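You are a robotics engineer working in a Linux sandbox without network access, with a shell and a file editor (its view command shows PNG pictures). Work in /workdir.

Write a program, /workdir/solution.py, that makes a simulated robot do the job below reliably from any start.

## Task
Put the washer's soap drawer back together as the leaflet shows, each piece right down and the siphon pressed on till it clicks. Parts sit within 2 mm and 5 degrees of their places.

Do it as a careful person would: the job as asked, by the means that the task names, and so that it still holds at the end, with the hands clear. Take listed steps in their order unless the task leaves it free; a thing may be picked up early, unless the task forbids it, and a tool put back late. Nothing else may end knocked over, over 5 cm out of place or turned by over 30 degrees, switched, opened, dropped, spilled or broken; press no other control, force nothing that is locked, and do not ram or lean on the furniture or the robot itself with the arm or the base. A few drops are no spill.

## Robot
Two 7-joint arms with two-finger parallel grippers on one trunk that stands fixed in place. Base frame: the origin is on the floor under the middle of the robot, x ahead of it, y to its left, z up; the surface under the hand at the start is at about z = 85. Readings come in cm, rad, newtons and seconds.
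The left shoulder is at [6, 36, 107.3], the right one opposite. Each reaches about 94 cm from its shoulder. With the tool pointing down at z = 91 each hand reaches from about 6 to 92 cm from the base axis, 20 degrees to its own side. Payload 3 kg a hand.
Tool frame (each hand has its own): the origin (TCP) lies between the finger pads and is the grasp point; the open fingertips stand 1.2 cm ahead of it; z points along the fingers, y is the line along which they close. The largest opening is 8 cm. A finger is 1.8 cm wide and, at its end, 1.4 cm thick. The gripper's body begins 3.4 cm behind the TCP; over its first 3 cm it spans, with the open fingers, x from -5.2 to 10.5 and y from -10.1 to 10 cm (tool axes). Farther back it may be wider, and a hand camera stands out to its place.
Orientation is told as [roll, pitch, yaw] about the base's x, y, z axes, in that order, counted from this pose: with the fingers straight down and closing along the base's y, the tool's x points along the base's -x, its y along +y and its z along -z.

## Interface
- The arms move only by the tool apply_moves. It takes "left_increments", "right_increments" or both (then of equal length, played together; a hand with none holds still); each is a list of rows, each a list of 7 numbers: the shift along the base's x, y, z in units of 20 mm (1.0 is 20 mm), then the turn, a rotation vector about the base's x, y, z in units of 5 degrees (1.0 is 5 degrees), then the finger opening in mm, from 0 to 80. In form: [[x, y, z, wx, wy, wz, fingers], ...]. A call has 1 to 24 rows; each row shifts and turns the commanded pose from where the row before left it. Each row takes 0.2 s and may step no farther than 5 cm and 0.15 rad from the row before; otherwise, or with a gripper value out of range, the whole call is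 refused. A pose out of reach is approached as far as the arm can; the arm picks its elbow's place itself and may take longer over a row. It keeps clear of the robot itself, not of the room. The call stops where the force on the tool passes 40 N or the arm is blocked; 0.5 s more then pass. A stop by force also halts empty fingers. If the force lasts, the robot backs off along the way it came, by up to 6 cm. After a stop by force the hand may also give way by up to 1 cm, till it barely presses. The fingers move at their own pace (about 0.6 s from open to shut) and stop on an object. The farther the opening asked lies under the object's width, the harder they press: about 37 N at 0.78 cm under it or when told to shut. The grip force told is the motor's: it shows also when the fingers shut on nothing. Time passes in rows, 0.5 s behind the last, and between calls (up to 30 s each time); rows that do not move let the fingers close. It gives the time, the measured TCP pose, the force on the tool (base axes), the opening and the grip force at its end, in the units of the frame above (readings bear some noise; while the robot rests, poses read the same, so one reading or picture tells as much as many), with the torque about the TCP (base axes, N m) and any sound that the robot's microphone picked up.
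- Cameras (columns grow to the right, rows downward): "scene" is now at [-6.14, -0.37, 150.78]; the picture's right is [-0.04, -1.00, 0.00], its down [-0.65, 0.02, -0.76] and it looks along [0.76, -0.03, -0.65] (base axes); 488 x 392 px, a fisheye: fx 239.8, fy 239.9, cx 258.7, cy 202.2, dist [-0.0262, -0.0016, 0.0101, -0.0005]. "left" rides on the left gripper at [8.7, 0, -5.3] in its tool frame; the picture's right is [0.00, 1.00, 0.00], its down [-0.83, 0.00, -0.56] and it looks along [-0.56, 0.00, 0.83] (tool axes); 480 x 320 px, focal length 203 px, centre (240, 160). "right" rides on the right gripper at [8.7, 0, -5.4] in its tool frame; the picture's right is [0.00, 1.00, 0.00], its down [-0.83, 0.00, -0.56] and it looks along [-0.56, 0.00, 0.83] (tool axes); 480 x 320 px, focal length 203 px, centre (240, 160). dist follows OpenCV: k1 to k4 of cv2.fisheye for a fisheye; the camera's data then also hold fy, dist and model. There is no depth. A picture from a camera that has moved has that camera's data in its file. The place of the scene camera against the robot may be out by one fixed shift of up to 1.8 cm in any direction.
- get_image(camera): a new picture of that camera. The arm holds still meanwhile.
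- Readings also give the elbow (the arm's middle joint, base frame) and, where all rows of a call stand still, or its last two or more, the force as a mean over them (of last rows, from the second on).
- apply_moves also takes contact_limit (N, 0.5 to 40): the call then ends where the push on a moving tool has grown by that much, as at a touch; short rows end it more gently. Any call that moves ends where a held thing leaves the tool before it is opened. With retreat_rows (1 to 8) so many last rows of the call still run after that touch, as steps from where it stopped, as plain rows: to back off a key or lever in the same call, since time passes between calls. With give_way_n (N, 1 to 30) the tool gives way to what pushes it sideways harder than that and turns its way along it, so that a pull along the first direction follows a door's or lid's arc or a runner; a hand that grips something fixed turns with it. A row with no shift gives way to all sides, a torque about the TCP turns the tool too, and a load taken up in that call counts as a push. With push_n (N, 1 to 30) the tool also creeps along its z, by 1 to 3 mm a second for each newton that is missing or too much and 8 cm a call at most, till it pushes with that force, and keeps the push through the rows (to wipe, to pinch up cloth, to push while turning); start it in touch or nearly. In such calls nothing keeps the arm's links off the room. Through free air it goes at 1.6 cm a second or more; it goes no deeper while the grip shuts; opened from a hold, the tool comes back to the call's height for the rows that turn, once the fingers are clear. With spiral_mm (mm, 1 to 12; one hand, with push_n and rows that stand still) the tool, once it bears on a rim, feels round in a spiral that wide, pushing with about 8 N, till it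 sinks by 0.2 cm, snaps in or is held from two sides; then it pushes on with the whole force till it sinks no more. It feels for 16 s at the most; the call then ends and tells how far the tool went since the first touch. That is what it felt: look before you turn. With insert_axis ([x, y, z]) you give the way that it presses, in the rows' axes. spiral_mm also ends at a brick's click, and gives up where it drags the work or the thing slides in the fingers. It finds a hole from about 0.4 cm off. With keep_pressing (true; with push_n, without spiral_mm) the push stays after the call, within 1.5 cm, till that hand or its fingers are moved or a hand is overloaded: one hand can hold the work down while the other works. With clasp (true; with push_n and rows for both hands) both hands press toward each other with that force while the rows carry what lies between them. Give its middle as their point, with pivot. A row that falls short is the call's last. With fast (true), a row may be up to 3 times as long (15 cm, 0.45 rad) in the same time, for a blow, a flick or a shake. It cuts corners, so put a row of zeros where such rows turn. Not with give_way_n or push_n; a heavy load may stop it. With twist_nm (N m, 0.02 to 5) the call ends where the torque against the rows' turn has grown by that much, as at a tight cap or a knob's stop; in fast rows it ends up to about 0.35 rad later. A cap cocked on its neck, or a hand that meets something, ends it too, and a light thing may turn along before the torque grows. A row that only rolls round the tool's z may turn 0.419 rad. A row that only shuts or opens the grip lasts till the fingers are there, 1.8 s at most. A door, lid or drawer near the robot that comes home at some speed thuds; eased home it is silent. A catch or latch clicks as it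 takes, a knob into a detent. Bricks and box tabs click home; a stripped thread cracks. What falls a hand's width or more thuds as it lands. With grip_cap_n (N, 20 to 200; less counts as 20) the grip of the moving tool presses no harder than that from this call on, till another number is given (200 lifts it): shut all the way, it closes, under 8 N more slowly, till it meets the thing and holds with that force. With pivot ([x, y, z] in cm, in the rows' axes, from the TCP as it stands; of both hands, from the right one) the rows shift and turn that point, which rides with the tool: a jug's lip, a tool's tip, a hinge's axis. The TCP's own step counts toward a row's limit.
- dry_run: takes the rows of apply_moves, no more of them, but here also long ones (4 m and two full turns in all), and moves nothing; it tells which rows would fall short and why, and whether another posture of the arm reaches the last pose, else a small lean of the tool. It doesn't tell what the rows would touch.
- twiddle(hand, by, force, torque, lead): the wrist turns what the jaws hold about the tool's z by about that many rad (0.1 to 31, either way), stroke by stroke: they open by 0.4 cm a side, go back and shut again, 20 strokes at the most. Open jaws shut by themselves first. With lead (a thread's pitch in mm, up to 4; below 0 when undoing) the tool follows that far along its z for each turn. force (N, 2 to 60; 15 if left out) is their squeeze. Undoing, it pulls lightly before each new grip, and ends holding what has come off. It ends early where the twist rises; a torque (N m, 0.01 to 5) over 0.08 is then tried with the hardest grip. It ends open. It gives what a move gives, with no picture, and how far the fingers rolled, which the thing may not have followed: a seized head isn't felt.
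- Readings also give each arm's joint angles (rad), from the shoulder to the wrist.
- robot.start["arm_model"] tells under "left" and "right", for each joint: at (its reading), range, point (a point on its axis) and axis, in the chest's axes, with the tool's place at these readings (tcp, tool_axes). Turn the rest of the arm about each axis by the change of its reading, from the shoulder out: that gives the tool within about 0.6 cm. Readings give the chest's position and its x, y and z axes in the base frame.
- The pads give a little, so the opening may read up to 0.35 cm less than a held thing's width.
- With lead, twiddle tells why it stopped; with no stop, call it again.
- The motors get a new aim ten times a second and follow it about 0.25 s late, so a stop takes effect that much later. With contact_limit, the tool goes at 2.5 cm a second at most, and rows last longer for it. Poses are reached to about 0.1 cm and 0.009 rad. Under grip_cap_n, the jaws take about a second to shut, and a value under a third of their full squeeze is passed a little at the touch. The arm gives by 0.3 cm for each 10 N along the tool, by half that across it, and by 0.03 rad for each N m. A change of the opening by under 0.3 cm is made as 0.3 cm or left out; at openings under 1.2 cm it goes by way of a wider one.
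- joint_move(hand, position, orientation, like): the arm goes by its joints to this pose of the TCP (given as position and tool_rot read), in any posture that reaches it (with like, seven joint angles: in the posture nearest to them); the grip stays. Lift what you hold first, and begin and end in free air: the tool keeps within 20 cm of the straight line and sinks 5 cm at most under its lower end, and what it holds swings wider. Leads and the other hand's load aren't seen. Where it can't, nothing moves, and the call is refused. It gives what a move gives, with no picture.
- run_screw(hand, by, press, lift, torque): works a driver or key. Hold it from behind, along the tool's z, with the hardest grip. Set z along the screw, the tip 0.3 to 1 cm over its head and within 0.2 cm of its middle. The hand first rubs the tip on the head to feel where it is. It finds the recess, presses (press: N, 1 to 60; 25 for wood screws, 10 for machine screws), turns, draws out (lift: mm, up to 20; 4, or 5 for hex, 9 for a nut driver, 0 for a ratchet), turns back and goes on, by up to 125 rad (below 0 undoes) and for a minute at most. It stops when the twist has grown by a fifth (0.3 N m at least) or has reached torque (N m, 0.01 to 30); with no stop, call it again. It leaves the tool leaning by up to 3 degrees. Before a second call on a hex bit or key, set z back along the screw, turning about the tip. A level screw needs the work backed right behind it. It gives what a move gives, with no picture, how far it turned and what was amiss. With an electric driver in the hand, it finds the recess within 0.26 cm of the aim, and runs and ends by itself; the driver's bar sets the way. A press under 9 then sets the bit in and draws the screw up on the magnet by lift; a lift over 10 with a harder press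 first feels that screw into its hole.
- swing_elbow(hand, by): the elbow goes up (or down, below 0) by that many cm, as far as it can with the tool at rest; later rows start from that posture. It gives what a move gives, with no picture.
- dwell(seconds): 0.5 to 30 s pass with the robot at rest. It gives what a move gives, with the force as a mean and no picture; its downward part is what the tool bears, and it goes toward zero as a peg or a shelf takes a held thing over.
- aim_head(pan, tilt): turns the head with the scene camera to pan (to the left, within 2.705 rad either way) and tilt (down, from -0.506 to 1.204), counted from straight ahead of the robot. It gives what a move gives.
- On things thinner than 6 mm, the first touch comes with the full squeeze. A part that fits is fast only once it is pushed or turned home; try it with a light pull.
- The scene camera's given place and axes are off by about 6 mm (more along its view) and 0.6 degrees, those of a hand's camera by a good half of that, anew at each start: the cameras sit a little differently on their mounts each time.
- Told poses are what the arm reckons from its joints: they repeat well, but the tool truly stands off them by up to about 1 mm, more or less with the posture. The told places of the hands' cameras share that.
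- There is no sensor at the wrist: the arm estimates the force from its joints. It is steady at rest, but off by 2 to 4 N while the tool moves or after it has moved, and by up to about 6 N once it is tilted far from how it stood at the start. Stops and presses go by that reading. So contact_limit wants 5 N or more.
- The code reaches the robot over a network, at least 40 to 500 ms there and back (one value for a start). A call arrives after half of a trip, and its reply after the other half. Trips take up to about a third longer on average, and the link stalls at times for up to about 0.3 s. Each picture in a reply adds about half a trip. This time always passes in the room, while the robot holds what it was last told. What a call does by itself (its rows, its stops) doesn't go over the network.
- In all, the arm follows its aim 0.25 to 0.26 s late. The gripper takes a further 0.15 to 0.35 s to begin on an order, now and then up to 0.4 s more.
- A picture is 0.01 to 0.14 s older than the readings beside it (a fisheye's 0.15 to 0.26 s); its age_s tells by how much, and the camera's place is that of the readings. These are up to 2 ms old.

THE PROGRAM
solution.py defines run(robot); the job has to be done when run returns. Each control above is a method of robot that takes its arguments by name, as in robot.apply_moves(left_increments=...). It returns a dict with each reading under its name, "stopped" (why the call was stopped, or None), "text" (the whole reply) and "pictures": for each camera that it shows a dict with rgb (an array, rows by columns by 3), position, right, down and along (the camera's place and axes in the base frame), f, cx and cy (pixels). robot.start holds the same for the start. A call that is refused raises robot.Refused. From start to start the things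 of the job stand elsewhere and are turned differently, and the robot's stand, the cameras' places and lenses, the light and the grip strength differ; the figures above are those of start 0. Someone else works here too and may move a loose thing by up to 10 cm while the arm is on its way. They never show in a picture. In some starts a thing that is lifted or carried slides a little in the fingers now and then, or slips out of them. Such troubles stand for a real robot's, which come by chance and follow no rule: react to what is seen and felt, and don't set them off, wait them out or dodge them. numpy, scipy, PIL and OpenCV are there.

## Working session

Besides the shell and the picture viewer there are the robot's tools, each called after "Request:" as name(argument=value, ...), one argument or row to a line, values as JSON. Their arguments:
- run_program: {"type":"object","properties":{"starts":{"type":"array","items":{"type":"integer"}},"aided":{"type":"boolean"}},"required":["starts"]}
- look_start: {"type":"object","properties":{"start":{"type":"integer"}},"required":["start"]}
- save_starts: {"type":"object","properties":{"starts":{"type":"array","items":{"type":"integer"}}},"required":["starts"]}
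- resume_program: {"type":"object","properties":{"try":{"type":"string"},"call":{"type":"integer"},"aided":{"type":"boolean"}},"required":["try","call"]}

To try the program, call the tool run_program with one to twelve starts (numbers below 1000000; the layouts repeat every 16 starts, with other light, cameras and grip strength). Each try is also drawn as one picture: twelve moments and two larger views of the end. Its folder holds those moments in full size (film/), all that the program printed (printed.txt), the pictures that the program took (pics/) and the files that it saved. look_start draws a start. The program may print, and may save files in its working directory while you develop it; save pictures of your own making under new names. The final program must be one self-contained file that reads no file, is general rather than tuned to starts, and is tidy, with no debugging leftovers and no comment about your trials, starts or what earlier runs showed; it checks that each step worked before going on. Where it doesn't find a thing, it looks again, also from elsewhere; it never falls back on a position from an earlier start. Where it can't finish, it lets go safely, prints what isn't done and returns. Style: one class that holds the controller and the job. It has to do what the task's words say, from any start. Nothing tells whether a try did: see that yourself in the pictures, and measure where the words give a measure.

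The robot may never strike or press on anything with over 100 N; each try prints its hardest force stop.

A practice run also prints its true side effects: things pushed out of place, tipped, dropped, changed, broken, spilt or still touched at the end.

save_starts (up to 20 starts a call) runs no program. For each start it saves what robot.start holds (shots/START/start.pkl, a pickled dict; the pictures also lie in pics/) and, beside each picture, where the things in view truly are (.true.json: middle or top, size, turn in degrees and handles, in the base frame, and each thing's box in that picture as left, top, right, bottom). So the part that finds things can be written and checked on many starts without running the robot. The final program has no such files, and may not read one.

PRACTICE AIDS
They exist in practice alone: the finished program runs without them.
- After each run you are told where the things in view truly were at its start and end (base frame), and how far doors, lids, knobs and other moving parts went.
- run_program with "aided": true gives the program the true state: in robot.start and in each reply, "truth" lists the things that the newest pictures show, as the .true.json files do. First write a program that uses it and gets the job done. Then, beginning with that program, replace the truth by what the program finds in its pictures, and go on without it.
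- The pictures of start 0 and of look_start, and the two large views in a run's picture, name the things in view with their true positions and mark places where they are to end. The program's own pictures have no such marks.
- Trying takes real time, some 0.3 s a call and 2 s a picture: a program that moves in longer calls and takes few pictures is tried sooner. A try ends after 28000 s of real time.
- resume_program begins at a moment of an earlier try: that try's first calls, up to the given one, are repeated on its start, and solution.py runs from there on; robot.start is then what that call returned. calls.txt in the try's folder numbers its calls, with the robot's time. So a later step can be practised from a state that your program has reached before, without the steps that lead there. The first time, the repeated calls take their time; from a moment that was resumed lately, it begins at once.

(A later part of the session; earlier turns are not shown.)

Request:
run_program(
  starts=[321,323,324,326,327,329,332,333],
  aided=true,
)

```text
start 321: the program ran to its end; ended at 1129 s after 609 calls; force stops 0; side effects: none; picture: runs/031_start321/film.png
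truly, at the start (base frame, cm): liquid gate middle [75.3, 21.5, 89.4], turned -90.0 degrees; drawer divider middle [83.8, 21.5, 89.4], turned -90.0 degrees; softener cover middle [75.2, -11.9, 87.3], turned -46.0 degrees; drawer front middle [81.3, 28.7, 89.6], turned -49.0 degrees; softener siphon middle [81.5, -20.8, 87.0], turned 6.0 degrees; laundry brush middle [76.0, 43.0, 87.1], turned -80.0 degrees
truly, at the end (base frame, cm): liquid gate middle [77.8, 1.2, 89.8], turned 91.0 degrees; drawer divider middle [83.0, 4.8, 89.8], turned -89.0 degrees; softener cover middle [83.1, -0.3, 91.7], turned -89.0 degrees; drawer front middle [79.9, 15.3, 89.8], turned -89.0 degrees; softener siphon middle [83.2, -2.4, 90.1], turned 172.0 degrees; laundry brush middle [76.0, 43.0, 87.1], turned -80.0 degrees; button blank middle [76.0, -43.0, 85.9], turned -90.0 degrees; laundry soap bar middle [76.0, 60.0, 86.7], turned -75.0 degrees; button blank middle [76.0, -47.0, 85.9], turned -90.0 degrees; button blank middle [76.0, -51.0, 85.9], turned -90.0 degrees; button tray middle [78.0, -47.0, 86.2], turned -90.0 degrees; belt buckle middle [80.5, -44.0, 85.7], turned -90.0 degrees; belt buckle middle [80.5, -50.0, 85.7], turned -90.0 degrees; ink pad middle [76.5, -63.0, 85.8], turned -90.0 degrees
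truly, parts that move: button press lever turns from 0 (shut) to 45 (open) degrees: -0 at the start, -0 to -0 on the way, -0 at the end; press ram slides from 0 (shut) to 52 (open) mm: -0 at the start, -0 to -0 on the way, -0 at the end; ultrasonic timer turns from 0 (shut) to 270 (open) degrees: 0 at the start, 0 to 0 on the way, 0 at the end; laundry scale tare button slides from 0 (shut) to 2 (open) mm: -0 at the start, -0 to -0 on the way, -0 at the end; till key 1 slides from 0 (shut) to 3 (open) mm: -0 at the start, -0 to -0 on the way, -0 at the end; sealer arm turns from -28 (shut) to 0 (open) degrees: -28 at the start, -28 to -28 on the way, -28 at the end; printer switch turns from 0 (shut) to 50 (open) degrees: -0 at the start, -0 to -0 on the way, -0 at the end
[77] Setback: the gate has slipped out of the fingers.
[277] Setback: the siphon has slipped out of the fingers.
[381] Setback: the cover has slipped out of the fingers.
[444] Setback: the drawer's shell was not where it had been.
[609] The drawer is back together.
[609] cpu 123 calls 609 pictures 92

start 323: the program ran to its end; ended at 1063 s after 506 calls; force stops 0; side effects: none; picture: runs/031_start323/film.png
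truly, at the start (base frame, cm): liquid gate middle [65.3, 11.5, 89.4], turned -90.0 degrees; drawer divider middle [73.8, 11.5, 89.4], turned -90.0 degrees; softener cover middle [63.3, -31.2, 87.4], turned 46.0 degrees; drawer front middle [62.3, 20.7, 89.6], turned -68.0 degrees; softener siphon middle [87.3, -27.5, 85.9], turned -11.0 degrees; button press lever middle [94.3, -20.1, 114.2], turned to -0.0 degrees (shut 0.0, open 45.0); button blank middle [66.0, -53.0, 85.9], turned -90.0 degrees; laundry brush middle [66.0, 33.0, 87.1], turned -80.0 degrees; leaflet middle [86.7, 10.0, 99.7], turned -90.0 degrees; belt buckle middle [70.5, -54.0, 85.7], turned -90.0 degrees; button blank middle [66.0, -57.0, 85.9], turned -90.0 degrees; soap drawer shell middle [70.5, -5.2, 88.6], turned -90.0 degrees; button tray middle [68.0, -57.0, 86.2], turned -90.0 degrees; ultrasonic timer middle [90.7, -41.5, 89.6], turned to 0.0 degrees (shut 0.0, open 270.0); drawer kit board middle [70.5, -4.0, 86.2], turned -90.0 degrees; press ram middle [95.0, -17.0, 99.8], slid to -0.0 (shut 0.0, open 5.2)
truly, at the end (base frame, cm): liquid gate middle [68.1, -8.7, 89.8], turned -90.0 degrees; drawer divider middle [73.4, -5.1, 89.8], turned -90.0 degrees; softener cover middle [73.5, -10.2, 91.7], turned -90.0 degrees; drawer front middle [70.4, 5.4, 89.8], turned -90.0 degrees; softener siphon middle [73.4, -12.3, 90.1], turned 103.0 degrees; laundry brush middle [66.0, 33.0, 87.1], turned -80.0 degrees; button blank middle [66.0, -53.0, 85.9], turned -90.0 degrees; button blank middle [66.0, -57.0, 85.9], turned -90.0 degrees; laundry soap bar middle [66.0, 50.0, 86.7], turned -75.0 degrees; button tray middle [68.0, -57.0, 86.2], turned -90.0 degrees; button blank middle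 [66.0, -61.0, 85.9], turned -90.0 degrees; belt buckle middle [70.5, -54.0, 85.7], turned -90.0 degrees; belt buckle middle [70.5, -60.0, 85.7], turned -90.0 degrees; ink pad middle [66.5, -73.0, 85.8], turned -90.0 degrees; plastic jug middle [68.0, 65.9, 91.3], turned 90.0 degrees
truly, parts that move: button press lever turns from 0 (shut) to 45 (open) degrees: -0 at the start, -0 to -0 on the way, -0 at the end; ultrasonic timer turns from 0 (shut) to 270 (open) degrees: 0 at the start, 0 to 0 on the way, 0 at the end; press ram slides from 0 (shut) to 52 (open) mm: -0 at the start, -0 to -0 on the way, -0 at the end; laundry scale tare button slides from 0 (shut) to 2 (open) mm: -0 at the start, -0 to -0 on the way, -0 at the end; sealer arm turns from -28 (shut) to 0 (open) degrees: -28 at the start, -28 to -28 on the way, -28 at the end; printer switch turns from 0 (shut) to 50 (open) degrees: -0 at the start, -0 to -0 on the way, -0 at the end; till drawer slides from 0 (shut) to 140 (open) mm: 0 at the start, 0 to 0 on the way, 0 at the end; till key 1 slides from 0 (shut) to 3 (open) mm: -0 at the start, -0 to -0 on the way, -0 at the end
[155] Setback: the fingers missed the siphon.
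[275] Setback: the siphon has slipped out of the fingers.
[394] Setback: the cover has slipped out of the fingers.
[506] The drawer is back together.
[506] cpu 175 calls 506 pictures 79

start 324: the program ran to its end; ended at 1176 s after 564 calls; force stops 0; side effects: none; picture: runs/031_start324/film.png
truly, at the start (base frame, cm): liquid gate middle [60.3, 6.5, 89.4], turned -90.0 degrees; drawer divider middle [68.8, 6.5, 89.4], turned -90.0 degrees; softener cover middle [64.8, -35.1, 87.3], turned -104.0 degrees; drawer front middle [54.7, 10.0, 89.4], turned -86.0 degrees; softener siphon middle [73.6, -24.4, 87.0], turned 134.0 degrees; button blank middle [61.0, -58.0, 85.9], turned -90.0 degrees; laundry brush middle [61.0, 28.0, 87.1], turned -80.0 degrees; belt buckle middle [65.5, -59.0, 85.7], turned -90.0 degrees; leaflet middle [81.7, 5.0, 99.7], turned -90.0 degrees; button blank middle [61.0, -62.0, 85.9], turned -90.0 degrees; button press lever middle [89.3, -25.1, 114.2], turned to -0.0 degrees (shut 0.0, open 45.0); button tray middle [63.0, -62.0, 86.2], turned -90.0 degrees; soap drawer shell middle [65.5, -10.2, 88.6], turned -90.0 degrees; button blank middle [61.0, -66.0, 85.9], turned -90.0 degrees; belt buckle middle [65.5, -65.0, 85.7], turned -90.0 degrees; drawer kit board middle [65.5, -9.0, 86.2], turned -90.0 degrees
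truly, at the end (base frame, cm): liquid gate middle [63.1, -13.9, 89.8], turned 90.0 degrees; drawer divider middle [63.5, 3.0, 86.2], turned -129.0 degrees; softener cover middle [64.8, -35.1, 87.3], turned -104.0 degrees; drawer front middle [45.6, 12.9, 88.5], turned -60.0 degrees; softener siphon middle [73.6, -24.4, 87.0], turned 134.0 degrees; laundry brush middle [61.0, 28.0, 87.1], turned -80.0 degrees; button blank middle [61.0, -58.0, 85.9], turned -90.0 degrees; button blank middle [61.0, -62.0, 85.9], turned -90.0 degrees; laundry soap bar middle [61.0, 45.0, 86.7], turned -75.0 degrees; button tray middle [63.0, -62.0, 86.2], turned -90.0 degrees; button blank middle [61.0, -66.0, 85.9], turned -90.0 degrees; belt buckle middle [65.5, -59.0, 85.7], turned -90.0 degrees; belt buckle middle [65.5, -65.0, 85.7], turned -90.0 degrees; ink pad middle [61.5, -78.0, 85.8], turned -90.0 degrees; plastic jug middle [63.0, 60.9, 91.3], turned 90.0 degrees; ultrasonic timer middle [85.7, -46.5, 89.6], turned to 0.0 degrees (shut 0.0, open 270.0)
truly, parts that move: button press lever turns from 0 (shut) to 45 (open) degrees: -0 at the start, -0 to -0 on the way, -0 at the end; ultrasonic timer turns from 0 (shut) to 270 (open) degrees: 0 at the start, 0 to 0 on the way, 0 at the end; laundry scale tare button slides from 0 (shut) to 2 (open) mm: -0 at the start, -0 to -0 on the way, -0 at the end; print key slides from 0 (shut) to 3 (open) mm: -0 at the start, -0 to -0 on the way, -0 at the end; press ram slides from 0 (shut) to 52 (open) mm: -0 at the start, -0 to -0 on the way, -0 at the end; sealer arm turns from -28 (shut) to 0 (open) degrees: -28 at the start, -28 to -28 on the way, -28 at the end; printer switch turns from 0 (shut) to 50 (open) degrees: -0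 at the start, -0 to -0 on the way, -0 at the end
[78] Setback: the gate has slipped out of the fingers.
[106] Setback: the fingers missed the gate.
[408] Setback: the divider has slipped out of the fingers.
[437] Setback: the fingers missed the divider.
[533] Setback: there is no way to take the divider.
[561] Giving up: there is no way to take the divider.
[564] Not done: divider, siphon, cover, front.
[564] cpu 261 calls 564 pictures 101

start 326: the program ran to its end; ended at 1338 s after 626 calls; force stops 0; side effects: none; picture: runs/031_start326/film.png
truly, at the start (base frame, cm): liquid gate middle [65.3, 11.5, 89.4], turned -90.0 degrees; drawer divider middle [73.8, 11.5, 89.4], turned -90.0 degrees; softener cover middle [68.2, -31.3, 87.3], turned -23.0 degrees; drawer front middle [75.7, 21.7, 89.6], turned 170.0 degrees; softener siphon middle [85.5, -17.4, 85.9], turned -129.0 degrees; laundry brush middle [66.0, 33.0, 87.1], turned -80.0 degrees; button press lever middle [94.3, -20.1, 114.2], turned to -0.0 degrees (shut 0.0, open 45.0); leaflet middle [86.7, 10.0, 99.7], turned -90.0 degrees; soap drawer shell middle [70.5, -5.2, 88.6], turned -90.0 degrees; drawer kit board middle [70.5, -4.0, 86.2], turned -90.0 degrees; laundry soap bar middle [66.0, 50.0, 86.7], turned -75.0 degrees; press ram middle [95.0, -17.0, 99.8], slid to -0.0 (shut 0.0, open 5.2); button blank middle [66.0, -53.0, 85.9], turned -90.0 degrees
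truly, at the end (base frame, cm): liquid gate middle [68.4, -8.6, 89.8], turned -88.0 degrees; drawer divider middle [73.6, -4.9, 89.8], turned -88.0 degrees; softener cover middle [73.7, -10.1, 91.7], turned -88.0 degrees; drawer front middle [70.4, 5.5, 89.8], turned -88.0 degrees; softener siphon middle [73.8, -12.1, 90.1], turned 72.0 degrees; laundry brush middle [66.0, 33.0, 87.1], turned -80.0 degrees; button blank middle [66.0, -53.0, 85.9], turned -90.0 degrees; laundry soap bar middle [66.0, 50.0, 86.7], turned -75.0 degrees; button blank middle [66.0, -57.0, 85.9], turned -90.0 degrees; button tray middle [68.0, -57.0, 86.2], turned -90.0 degrees; button blank middle [66.0, -61.0, 85.9], turned -90.0 degrees; belt buckle middle [70.5, -54.0, 85.7], turned -90.0 degrees; belt buckle middle [70.5, -60.0, 85.7], turned -90.0 degrees; ink pad middle [66.5, -73.0, 85.8], turned -90.0 degrees; plastic jug middle [68.0, 65.9, 91.3], turned 90.0 degrees
truly, parts that move: button press lever turns from 0 (shut) to 45 (open) degrees: -0 at the start, -0 to -0 on the way, -0 at the end; press ram slides from 0 (shut) to 52 (open) mm: -0 at the start, -0 to -0 on the way, -0 at the end; laundry scale tare button slides from 0 (shut) to 2 (open) mm: -0 at the start, -0 to -0 on the way, -0 at the end; ultrasonic timer turns from 0 (shut) to 270 (open) degrees: 0 at the start, 0 to 0 on the way, 0 at the end; sealer arm turns from -28 (shut) to 0 (open) degrees: -28 at the start, -28 to -28 on the way, -28 at the end; printer switch turns from 0 (shut) to 50 (open) degrees: -0 at the start, -0 to -0 on the way, -0 at the end; till key 1 slides from 0 (shut) to 3 (open) mm: -0 at the start, -0 to -0 on the way, -0 at the end; till drawer slides from 0 (shut) to 140 (open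) mm: 0 at the start, 0 to 0 on the way, 0 at the end
[125] Setback: the divider has slipped out of the fingers.
[382] Setback: the siphon has slipped out of the fingers.
[498] Setback: the cover has slipped out of the fingers.
[518] Setback: not where it was: cover.
[626] The drawer is back together.
[626] cpu 227 calls 626 pictures 112

start 327: the program ran to its end; ended at 722 s after 383 calls; force stops 0; side effects: none; picture: runs/031_start327/film.png
truly, at the start (base frame, cm): liquid gate middle [65.3, 16.5, 89.4], turned -90.0 degrees; drawer divider middle [73.8, 16.5, 89.4], turned -90.0 degrees; softener cover middle [72.5, -20.5, 87.3], turned 12.0 degrees; drawer front middle [64.1, 23.8, 89.6], turned 124.0 degrees; softener siphon middle [82.1, -19.3, 86.4], turned 116.0 degrees; soap drawer shell middle [70.5, -0.2, 88.6], turned -90.0 degrees; drawer kit board middle [70.5, 1.0, 86.2], turned -90.0 degrees; button press lever middle [94.3, -15.1, 114.2], turned to -0.0 degrees (shut 0.0, open 45.0); laundry brush middle [66.0, 38.0, 87.1], turned -80.0 degrees; leaflet middle [86.7, 15.0, 99.7], turned -90.0 degrees; press ram middle [95.0, -12.0, 99.8], slid to -0.0 (shut 0.0, open 5.2); button blank middle [66.0, -48.0, 85.9], turned -90.0 degrees
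truly, at the end (base frame, cm): liquid gate middle [68.2, -3.6, 89.8], turned -90.0 degrees; drawer divider middle [73.5, -0.1, 89.8], turned -90.0 degrees; softener cover middle [73.5, -5.3, 91.7], turned -90.0 degrees; drawer front middle [70.5, 10.4, 89.8], turned -90.0 degrees; softener siphon middle [73.5, -7.4, 90.1], turned -7.0 degrees; laundry brush middle [66.0, 38.0, 87.1], turned -80.0 degrees; button blank middle [66.0, -48.0, 85.9], turned -90.0 degrees; laundry soap bar middle [66.0, 55.0, 86.7], turned -75.0 degrees; button blank middle [66.0, -52.0, 85.9], turned -90.0 degrees; button tray middle [68.0, -52.0, 86.2], turned -90.0 degrees; button blank middle [66.0, -56.0, 85.9], turned -90.0 degrees; belt buckle middle [70.5, -49.0, 85.7], turned -90.0 degrees; belt buckle middle [70.5, -55.0, 85.7], turned -90.0 degrees; ink pad middle [66.5, -68.0, 85.8], turned -90.0 degrees; plastic jug middle [68.0, 70.9, 91.3], turned 90.0 degrees
truly, parts that move: button press lever turns from 0 (shut) to 45 (open) degrees: -0 at the start, -0 to -0 on the way, -0 at the end; press ram slides from 0 (shut) to 52 (open) mm: -0 at the start, -0 to -0 on the way, -0 at the end; laundry scale tare button slides from 0 (shut) to 2 (open) mm: -0 at the start, -0 to -0 on the way, -0 at the end; ultrasonic timer turns from 0 (shut) to 270 (open) degrees: 0 at the start, 0 to 0 on the way, 0 at the end; till key 1 slides from 0 (shut) to 3 (open) mm: -0 at the start, -0 to -0 on the way, -0 at the end; sealer arm turns from -28 (shut) to 0 (open) degrees: -28 at the start, -28 to -28 on the way, -28 at the end; printer switch turns from 0 (shut) to 50 (open) degrees: -0 at the start, -0 to -0 on the way, -0 at the end; till drawer slides from 0 (shut) to 140 (open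) mm: 0 at the start, 0 to 0 on the way, 0 at the end
[162] Setback: the siphon has slipped out of the fingers.
[277] Setback: the cover has slipped out of the fingers.
[383] The drawer is back together.
[383] cpu 70 calls 383 pictures 60

start 329: the program ran to its end; ended at 819 s after 393 calls; force stops 0; side effects: none; picture: runs/031_start329/film.png
truly, at the start (base frame, cm): liquid gate middle [65.3, 16.5, 89.4], turned -90.0 degrees; drawer divider middle [73.8, 16.5, 89.4], turned -90.0 degrees; softener cover middle [80.6, -19.7, 87.2], turned 154.0 degrees; drawer front middle [66.5, 25.3, 89.6], turned -88.0 degrees; softener siphon middle [61.4, -20.3, 87.0], turned 110.0 degrees; laundry brush middle [66.0, 38.0, 87.1], turned -80.0 degrees; leaflet middle [86.7, 15.0, 99.7], turned -90.0 degrees; soap drawer shell middle [70.5, -0.2, 88.6], turned -90.0 degrees; drawer kit board middle [70.5, 1.0, 86.2], turned -90.0 degrees; button press lever middle [94.3, -15.1, 114.2], turned to -0.0 degrees (shut 0.0, open 45.0); laundry soap bar middle [66.0, 55.0, 86.7], turned -75.0 degrees; button blank middle [66.0, -48.0, 85.9], turned -90.0 degrees; belt buckle middle [70.5, -49.0, 85.7], turned -90.0 degrees
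truly, at the end (base frame, cm): liquid gate middle [68.1, -3.8, 89.8], turned -90.0 degrees; drawer divider middle [73.5, 5.0, 86.6], turned -124.0 degrees; softener cover middle [80.6, -19.7, 87.2], turned 154.0 degrees; drawer front middle [66.5, 25.3, 89.6], turned -88.0 degrees; softener siphon middle [61.6, -20.2, 87.0], turned 25.0 degrees; laundry brush middle [66.0, 38.0, 87.1], turned -80.0 degrees; button blank middle [66.0, -48.0, 85.9], turned -90.0 degrees; laundry soap bar middle [66.0, 55.0, 86.7], turned -75.0 degrees; button blank middle [66.0, -52.0, 85.9], turned -90.0 degrees; button tray middle [68.0, -52.0, 86.2], turned -90.0 degrees; button blank middle [66.0, -56.0, 85.9], turned -90.0 degrees; belt buckle middle [70.5, -49.0, 85.7], turned -90.0 degrees; belt buckle middle [70.5, -55.0, 85.7], turned -90.0 degrees; ink pad middle [66.5, -68.0, 85.8], turned -90.0 degrees; plastic jug middle [68.0, 70.9, 91.3], turned 90.0 degrees; paid stamp middle [66.0, -78.0, 88.9], turned -90.0 degrees
truly, parts that move: button press lever turns from 0 (shut) to 45 (open) degrees: -0 at the start, -0 to -0 on the way, -0 at the end; laundry scale tare button slides from 0 (shut) to 2 (open) mm: -0 at the start, -0 to -0 on the way, -0 at the end; press ram slides from 0 (shut) to 52 (open) mm: -0 at the start, -0 to -0 on the way, -0 at the end; ultrasonic timer turns from 0 (shut) to 270 (open) degrees: 0 at the start, 0 to 0 on the way, 0 at the end; till key 1 slides from 0 (shut) to 3 (open) mm: -0 at the start, -0 to -0 on the way, -0 at the end; sealer arm turns from -28 (shut) to 0 (open) degrees: -28 at the start, -28 to -28 on the way, -28 at the end; printer switch turns from 0 (shut) to 50 (open) degrees: -0 at the start, -0 to -0 on the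 way, -0 at the end; print key slides from 0 (shut) to 3 (open) mm: -0 at the start, -0 to -0 on the way, -0 at the end
[76] Setback: the gate has slipped out of the fingers.
[136] Setback: the fingers missed the gate.
[237] Setback: the divider has slipped out of the fingers.
[269] Setback: there is no way to take the divider.
[391] Giving up: there is no way to take the divider.
[393] Not done: divider, siphon, cover, front.
[393] cpu 143 calls 393 pictures 74

start 332: the program ran to its end; ended at 1374 s after 678 calls; force stops 0; side effects: none; picture: runs/031_start332/film.png
truly, at the start (base frame, cm): liquid gate middle [60.3, 11.5, 89.4], turned -90.0 degrees; drawer divider middle [68.8, 11.5, 89.4], turned -90.0 degrees; softener cover middle [62.2, -30.1, 87.3], turned 41.0 degrees; drawer front middle [65.4, 8.4, 89.6], turned -94.0 degrees; softener siphon middle [71.5, -18.6, 87.0], turned -130.0 degrees; laundry brush middle [61.0, 33.0, 87.1], turned -80.0 degrees; leaflet middle [81.7, 10.0, 99.7], turned -90.0 degrees; button press lever middle [89.3, -20.1, 114.2], turned to -0.0 degrees (shut 0.0, open 45.0); laundry soap bar middle [61.0, 50.0, 86.7], turned -75.0 degrees; soap drawer shell middle [65.5, -5.2, 88.6], turned -90.0 degrees; print key middle [91.0, 37.0, 95.7], slid to -0.0 (shut 0.0, open 0.3); press ram middle [90.0, -17.0, 99.8], slid to -0.0 (shut 0.0, open 5.2); drawer kit board middle [65.5, -4.0, 86.2], turned -90.0 degrees; printer switch middle [91.3, 43.0, 96.5], turned to -0.0 degrees (shut 0.0, open 50.0); button blank middle [61.0, -53.0, 85.9], turned -90.0 degrees; laundry scale tare button middle [78.7, 54.6, 88.1], slid to -0.0 (shut 0.0, open 0.2)
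truly, at the end (base frame, cm): liquid gate middle [63.1, -8.8, 89.8], turned -89.0 degrees; drawer divider middle [68.5, -5.3, 89.8], turned -90.0 degrees; softener cover middle [68.5, -10.4, 91.7], turned -90.0 degrees; drawer front middle [65.5, 5.2, 89.8], turned -90.0 degrees; softener siphon middle [68.5, -12.5, 90.1], turned 18.0 degrees; laundry brush middle [61.0, 33.0, 87.1], turned -80.0 degrees; button blank middle [61.0, -53.0, 85.9], turned -90.0 degrees; laundry soap bar middle [61.0, 50.0, 86.7], turned -75.0 degrees; button blank middle [61.0, -57.0, 85.9], turned -90.0 degrees; button tray middle [63.0, -57.0, 86.2], turned -90.0 degrees; button blank middle [61.0, -61.0, 85.9], turned -90.0 degrees; belt buckle middle [65.5, -54.0, 85.7], turned -90.0 degrees; belt buckle middle [65.5, -60.0, 85.7], turned -90.0 degrees; ink pad middle [61.5, -73.0, 85.8], turned -90.0 degrees; plastic jug middle [63.0, 65.9, 91.3], turned 90.0 degrees; ultrasonic timer middle [85.7, -41.5, 89.6], turned to 0.0 degrees (shut 0.0, open 270.0)
truly, parts that move: button press lever turns from 0 (shut) to 45 (open) degrees: -0 at the start, -0 to -0 on the way, -0 at the end; print key slides from 0 (shut) to 3 (open) mm: -0 at the start, -0 to -0 on the way, -0 at the end; press ram slides from 0 (shut) to 52 (open) mm: -0 at the start, -0 to -0 on the way, -0 at the end; printer switch turns from 0 (shut) to 50 (open) degrees: -0 at the start, -0 to -0 on the way, -0 at the end; laundry scale tare button slides from 0 (shut) to 2 (open) mm: -0 at the start, -0 to -0 on the way, -0 at the end; ultrasonic timer turns from 0 (shut) to 270 (open) degrees: 0 at the start, 0 to 0 on the way, 0 at the end; till key 2 slides from 0 (shut) to 3 (open) mm: -0 at the start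, -0 to -0 on the way, -0 at the end; sealer arm turns from -28 (shut) to 0 (open) degrees: -28 at the start, -28 to -28 on the way, -28 at the end
[76] Setback: the gate has slipped out of the fingers.
[174] Setback: the fingers missed the gate.
[451] Setback: the siphon has slipped out of the fingers.
[534] Setback: the cover has slipped out of the fingers.
[678] The drawer is back together.
[678] cpu 179 calls 678 pictures 105

start 333: the program ran to its end; ended at 1936 s after 900 calls; force stops 0; side effects: none; picture: runs/031_start333/film.png
truly, at the start (base frame, cm): liquid gate middle [60.3, 11.5, 89.4], turned -90.0 degrees; drawer divider middle [68.8, 11.5, 89.4], turned -90.0 degrees; softener cover middle [58.2, -26.2, 87.3], turned 95.0 degrees; drawer front middle [69.3, 23.5, 89.6], turned 6.0 degrees; softener siphon middle [74.6, -14.2, 87.0], turned -18.0 degrees; leaflet middle [81.7, 10.0, 99.7], turned -90.0 degrees; laundry brush middle [61.0, 33.0, 87.1], turned -80.0 degrees; soap drawer shell middle [65.5, -5.2, 88.6], turned -90.0 degrees; print key middle [91.0, 37.0, 95.7], slid to -0.0 (shut 0.0, open 0.3); drawer kit board middle [65.5, -4.0, 86.2], turned -90.0 degrees; laundry soap bar middle [61.0, 50.0, 86.7], turned -75.0 degrees; button press lever middle [89.3, -20.1, 114.2], turned to -0.0 degrees (shut 0.0, open 45.0); laundry scale tare button middle [78.7, 54.6, 88.1], slid to -0.0 (shut 0.0, open 0.2); press ram middle [90.0, -17.0, 99.8], slid to -0.0 (shut 0.0, open 5.2)
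truly, at the end (base frame, cm): liquid gate middle [63.1, -8.7, 89.8], turned -90.0 degrees; softener cover middle [68.5, -10.3, 91.7], turned -90.0 degrees; drawer front middle [65.5, 5.3, 89.8], turned -90.0 degrees; softener siphon middle [68.4, -12.4, 90.1], turned -150.0 degrees; laundry brush middle [61.0, 33.0, 87.1], turned -80.0 degrees; button blank middle [61.0, -53.0, 85.9], turned -90.0 degrees; laundry soap bar middle [61.0, 50.0, 86.7], turned -75.0 degrees; button blank middle [61.0, -57.0, 85.9], turned -90.0 degrees; button tray middle [63.0, -57.0, 86.2], turned -90.0 degrees; button blank middle [61.0, -61.0, 85.9], turned -90.0 degrees; belt buckle middle [65.5, -54.0, 85.7], turned -90.0 degrees; belt buckle middle [65.5, -60.0, 85.7], turned -90.0 degrees; ink pad middle [61.5, -73.0, 85.8], turned -90.0 degrees; plastic jug middle [63.0, 65.9, 91.3], turned 90.0 degrees; ultrasonic timer middle [85.7, -41.5, 89.6], turned to 0.0 degrees (shut 0.0, open 270.0); paid stamp middle [61.0, -83.0, 88.9], turned -90.0 degrees
truly, parts that move: print key slides from 0 (shut) to 3 (open) mm: -0 at the start, -0 to -0 on the way, -0 at the end; button press lever turns from 0 (shut) to 45 (open) degrees: -0 at the start, -0 to -0 on the way, -0 at the end; laundry scale tare button slides from 0 (shut) to 2 (open) mm: -0 at the start, -0 to -0 on the way, -0 at the end; press ram slides from 0 (shut) to 52 (open) mm: -0 at the start, -0 to -0 on the way, -0 at the end; ultrasonic timer turns from 0 (shut) to 270 (open) degrees: 0 at the start, 0 to 0 on the way, 0 at the end; sealer arm turns from -28 (shut) to 0 (open) degrees: -28 at the start, -28 to -28 on the way, -28 at the end
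[77] Setback: the gate has slipped out of the fingers.
[106] Setback: the fingers missed the gate.
[372] Setback: the divider has slipped out of the fingers.
[455] Setback: the right hand missed the divider.
[469] Setback: the divider has slid, and the hands would meet.
[584] Setback: the siphon has slipped out of the fingers.
[753] Setback: the front has slipped out of the fingers.
[864] Setback: the front has not gone home.
[900] The drawer is back together.
[900] cpu 236 calls 900 pictures 134
```

```bash
cd /workdir && ls && wc -l src/*.py
```

```text
base.py
build.sh
cal0.pkl
cal0.py
clean.py
dv.sh
e1.py
e2.py
e3.py
e4.py
e5.py
e6.py
ed.py
ev.sh
good_020.py
good_029.py
layouts.py
lg.py
meas.py
mont.py
off.py
p.py
pics
probe1.py
q1.py
res.py
rp.py
runs
shape.py
shots
solution.py
src
src_v012
src_v015
src_v016
src_v017a
src_v019
src_v020
src_v029
start0
t1.py
t10.py
t11.py
t12.py
t13.py
t14.py
t15.py
t16.py
t17.py
t18.py
t19.py
t2.py
t20.py
t3.py
t4.py
t5.py
t6.py
t7.py
t8.py
t9.py
t_board.py
t_col.py
t_col2.py
t_div.py
t_drop.py
t_dv.py
t_env.py
t_fall.py
t_ins.py
t_mat.py
t_nook.py
t_plan.py
t_push.py
t_search.py
t_seat.py
t_sl.py
t_survey.py
t_why.py
truth_table.py
v
   425 src/a_geo.py
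   342 src/b_see.py
   267 src/c_move.py
   703 src/d_job.py
   175 src/dev.py
  1912 total
```

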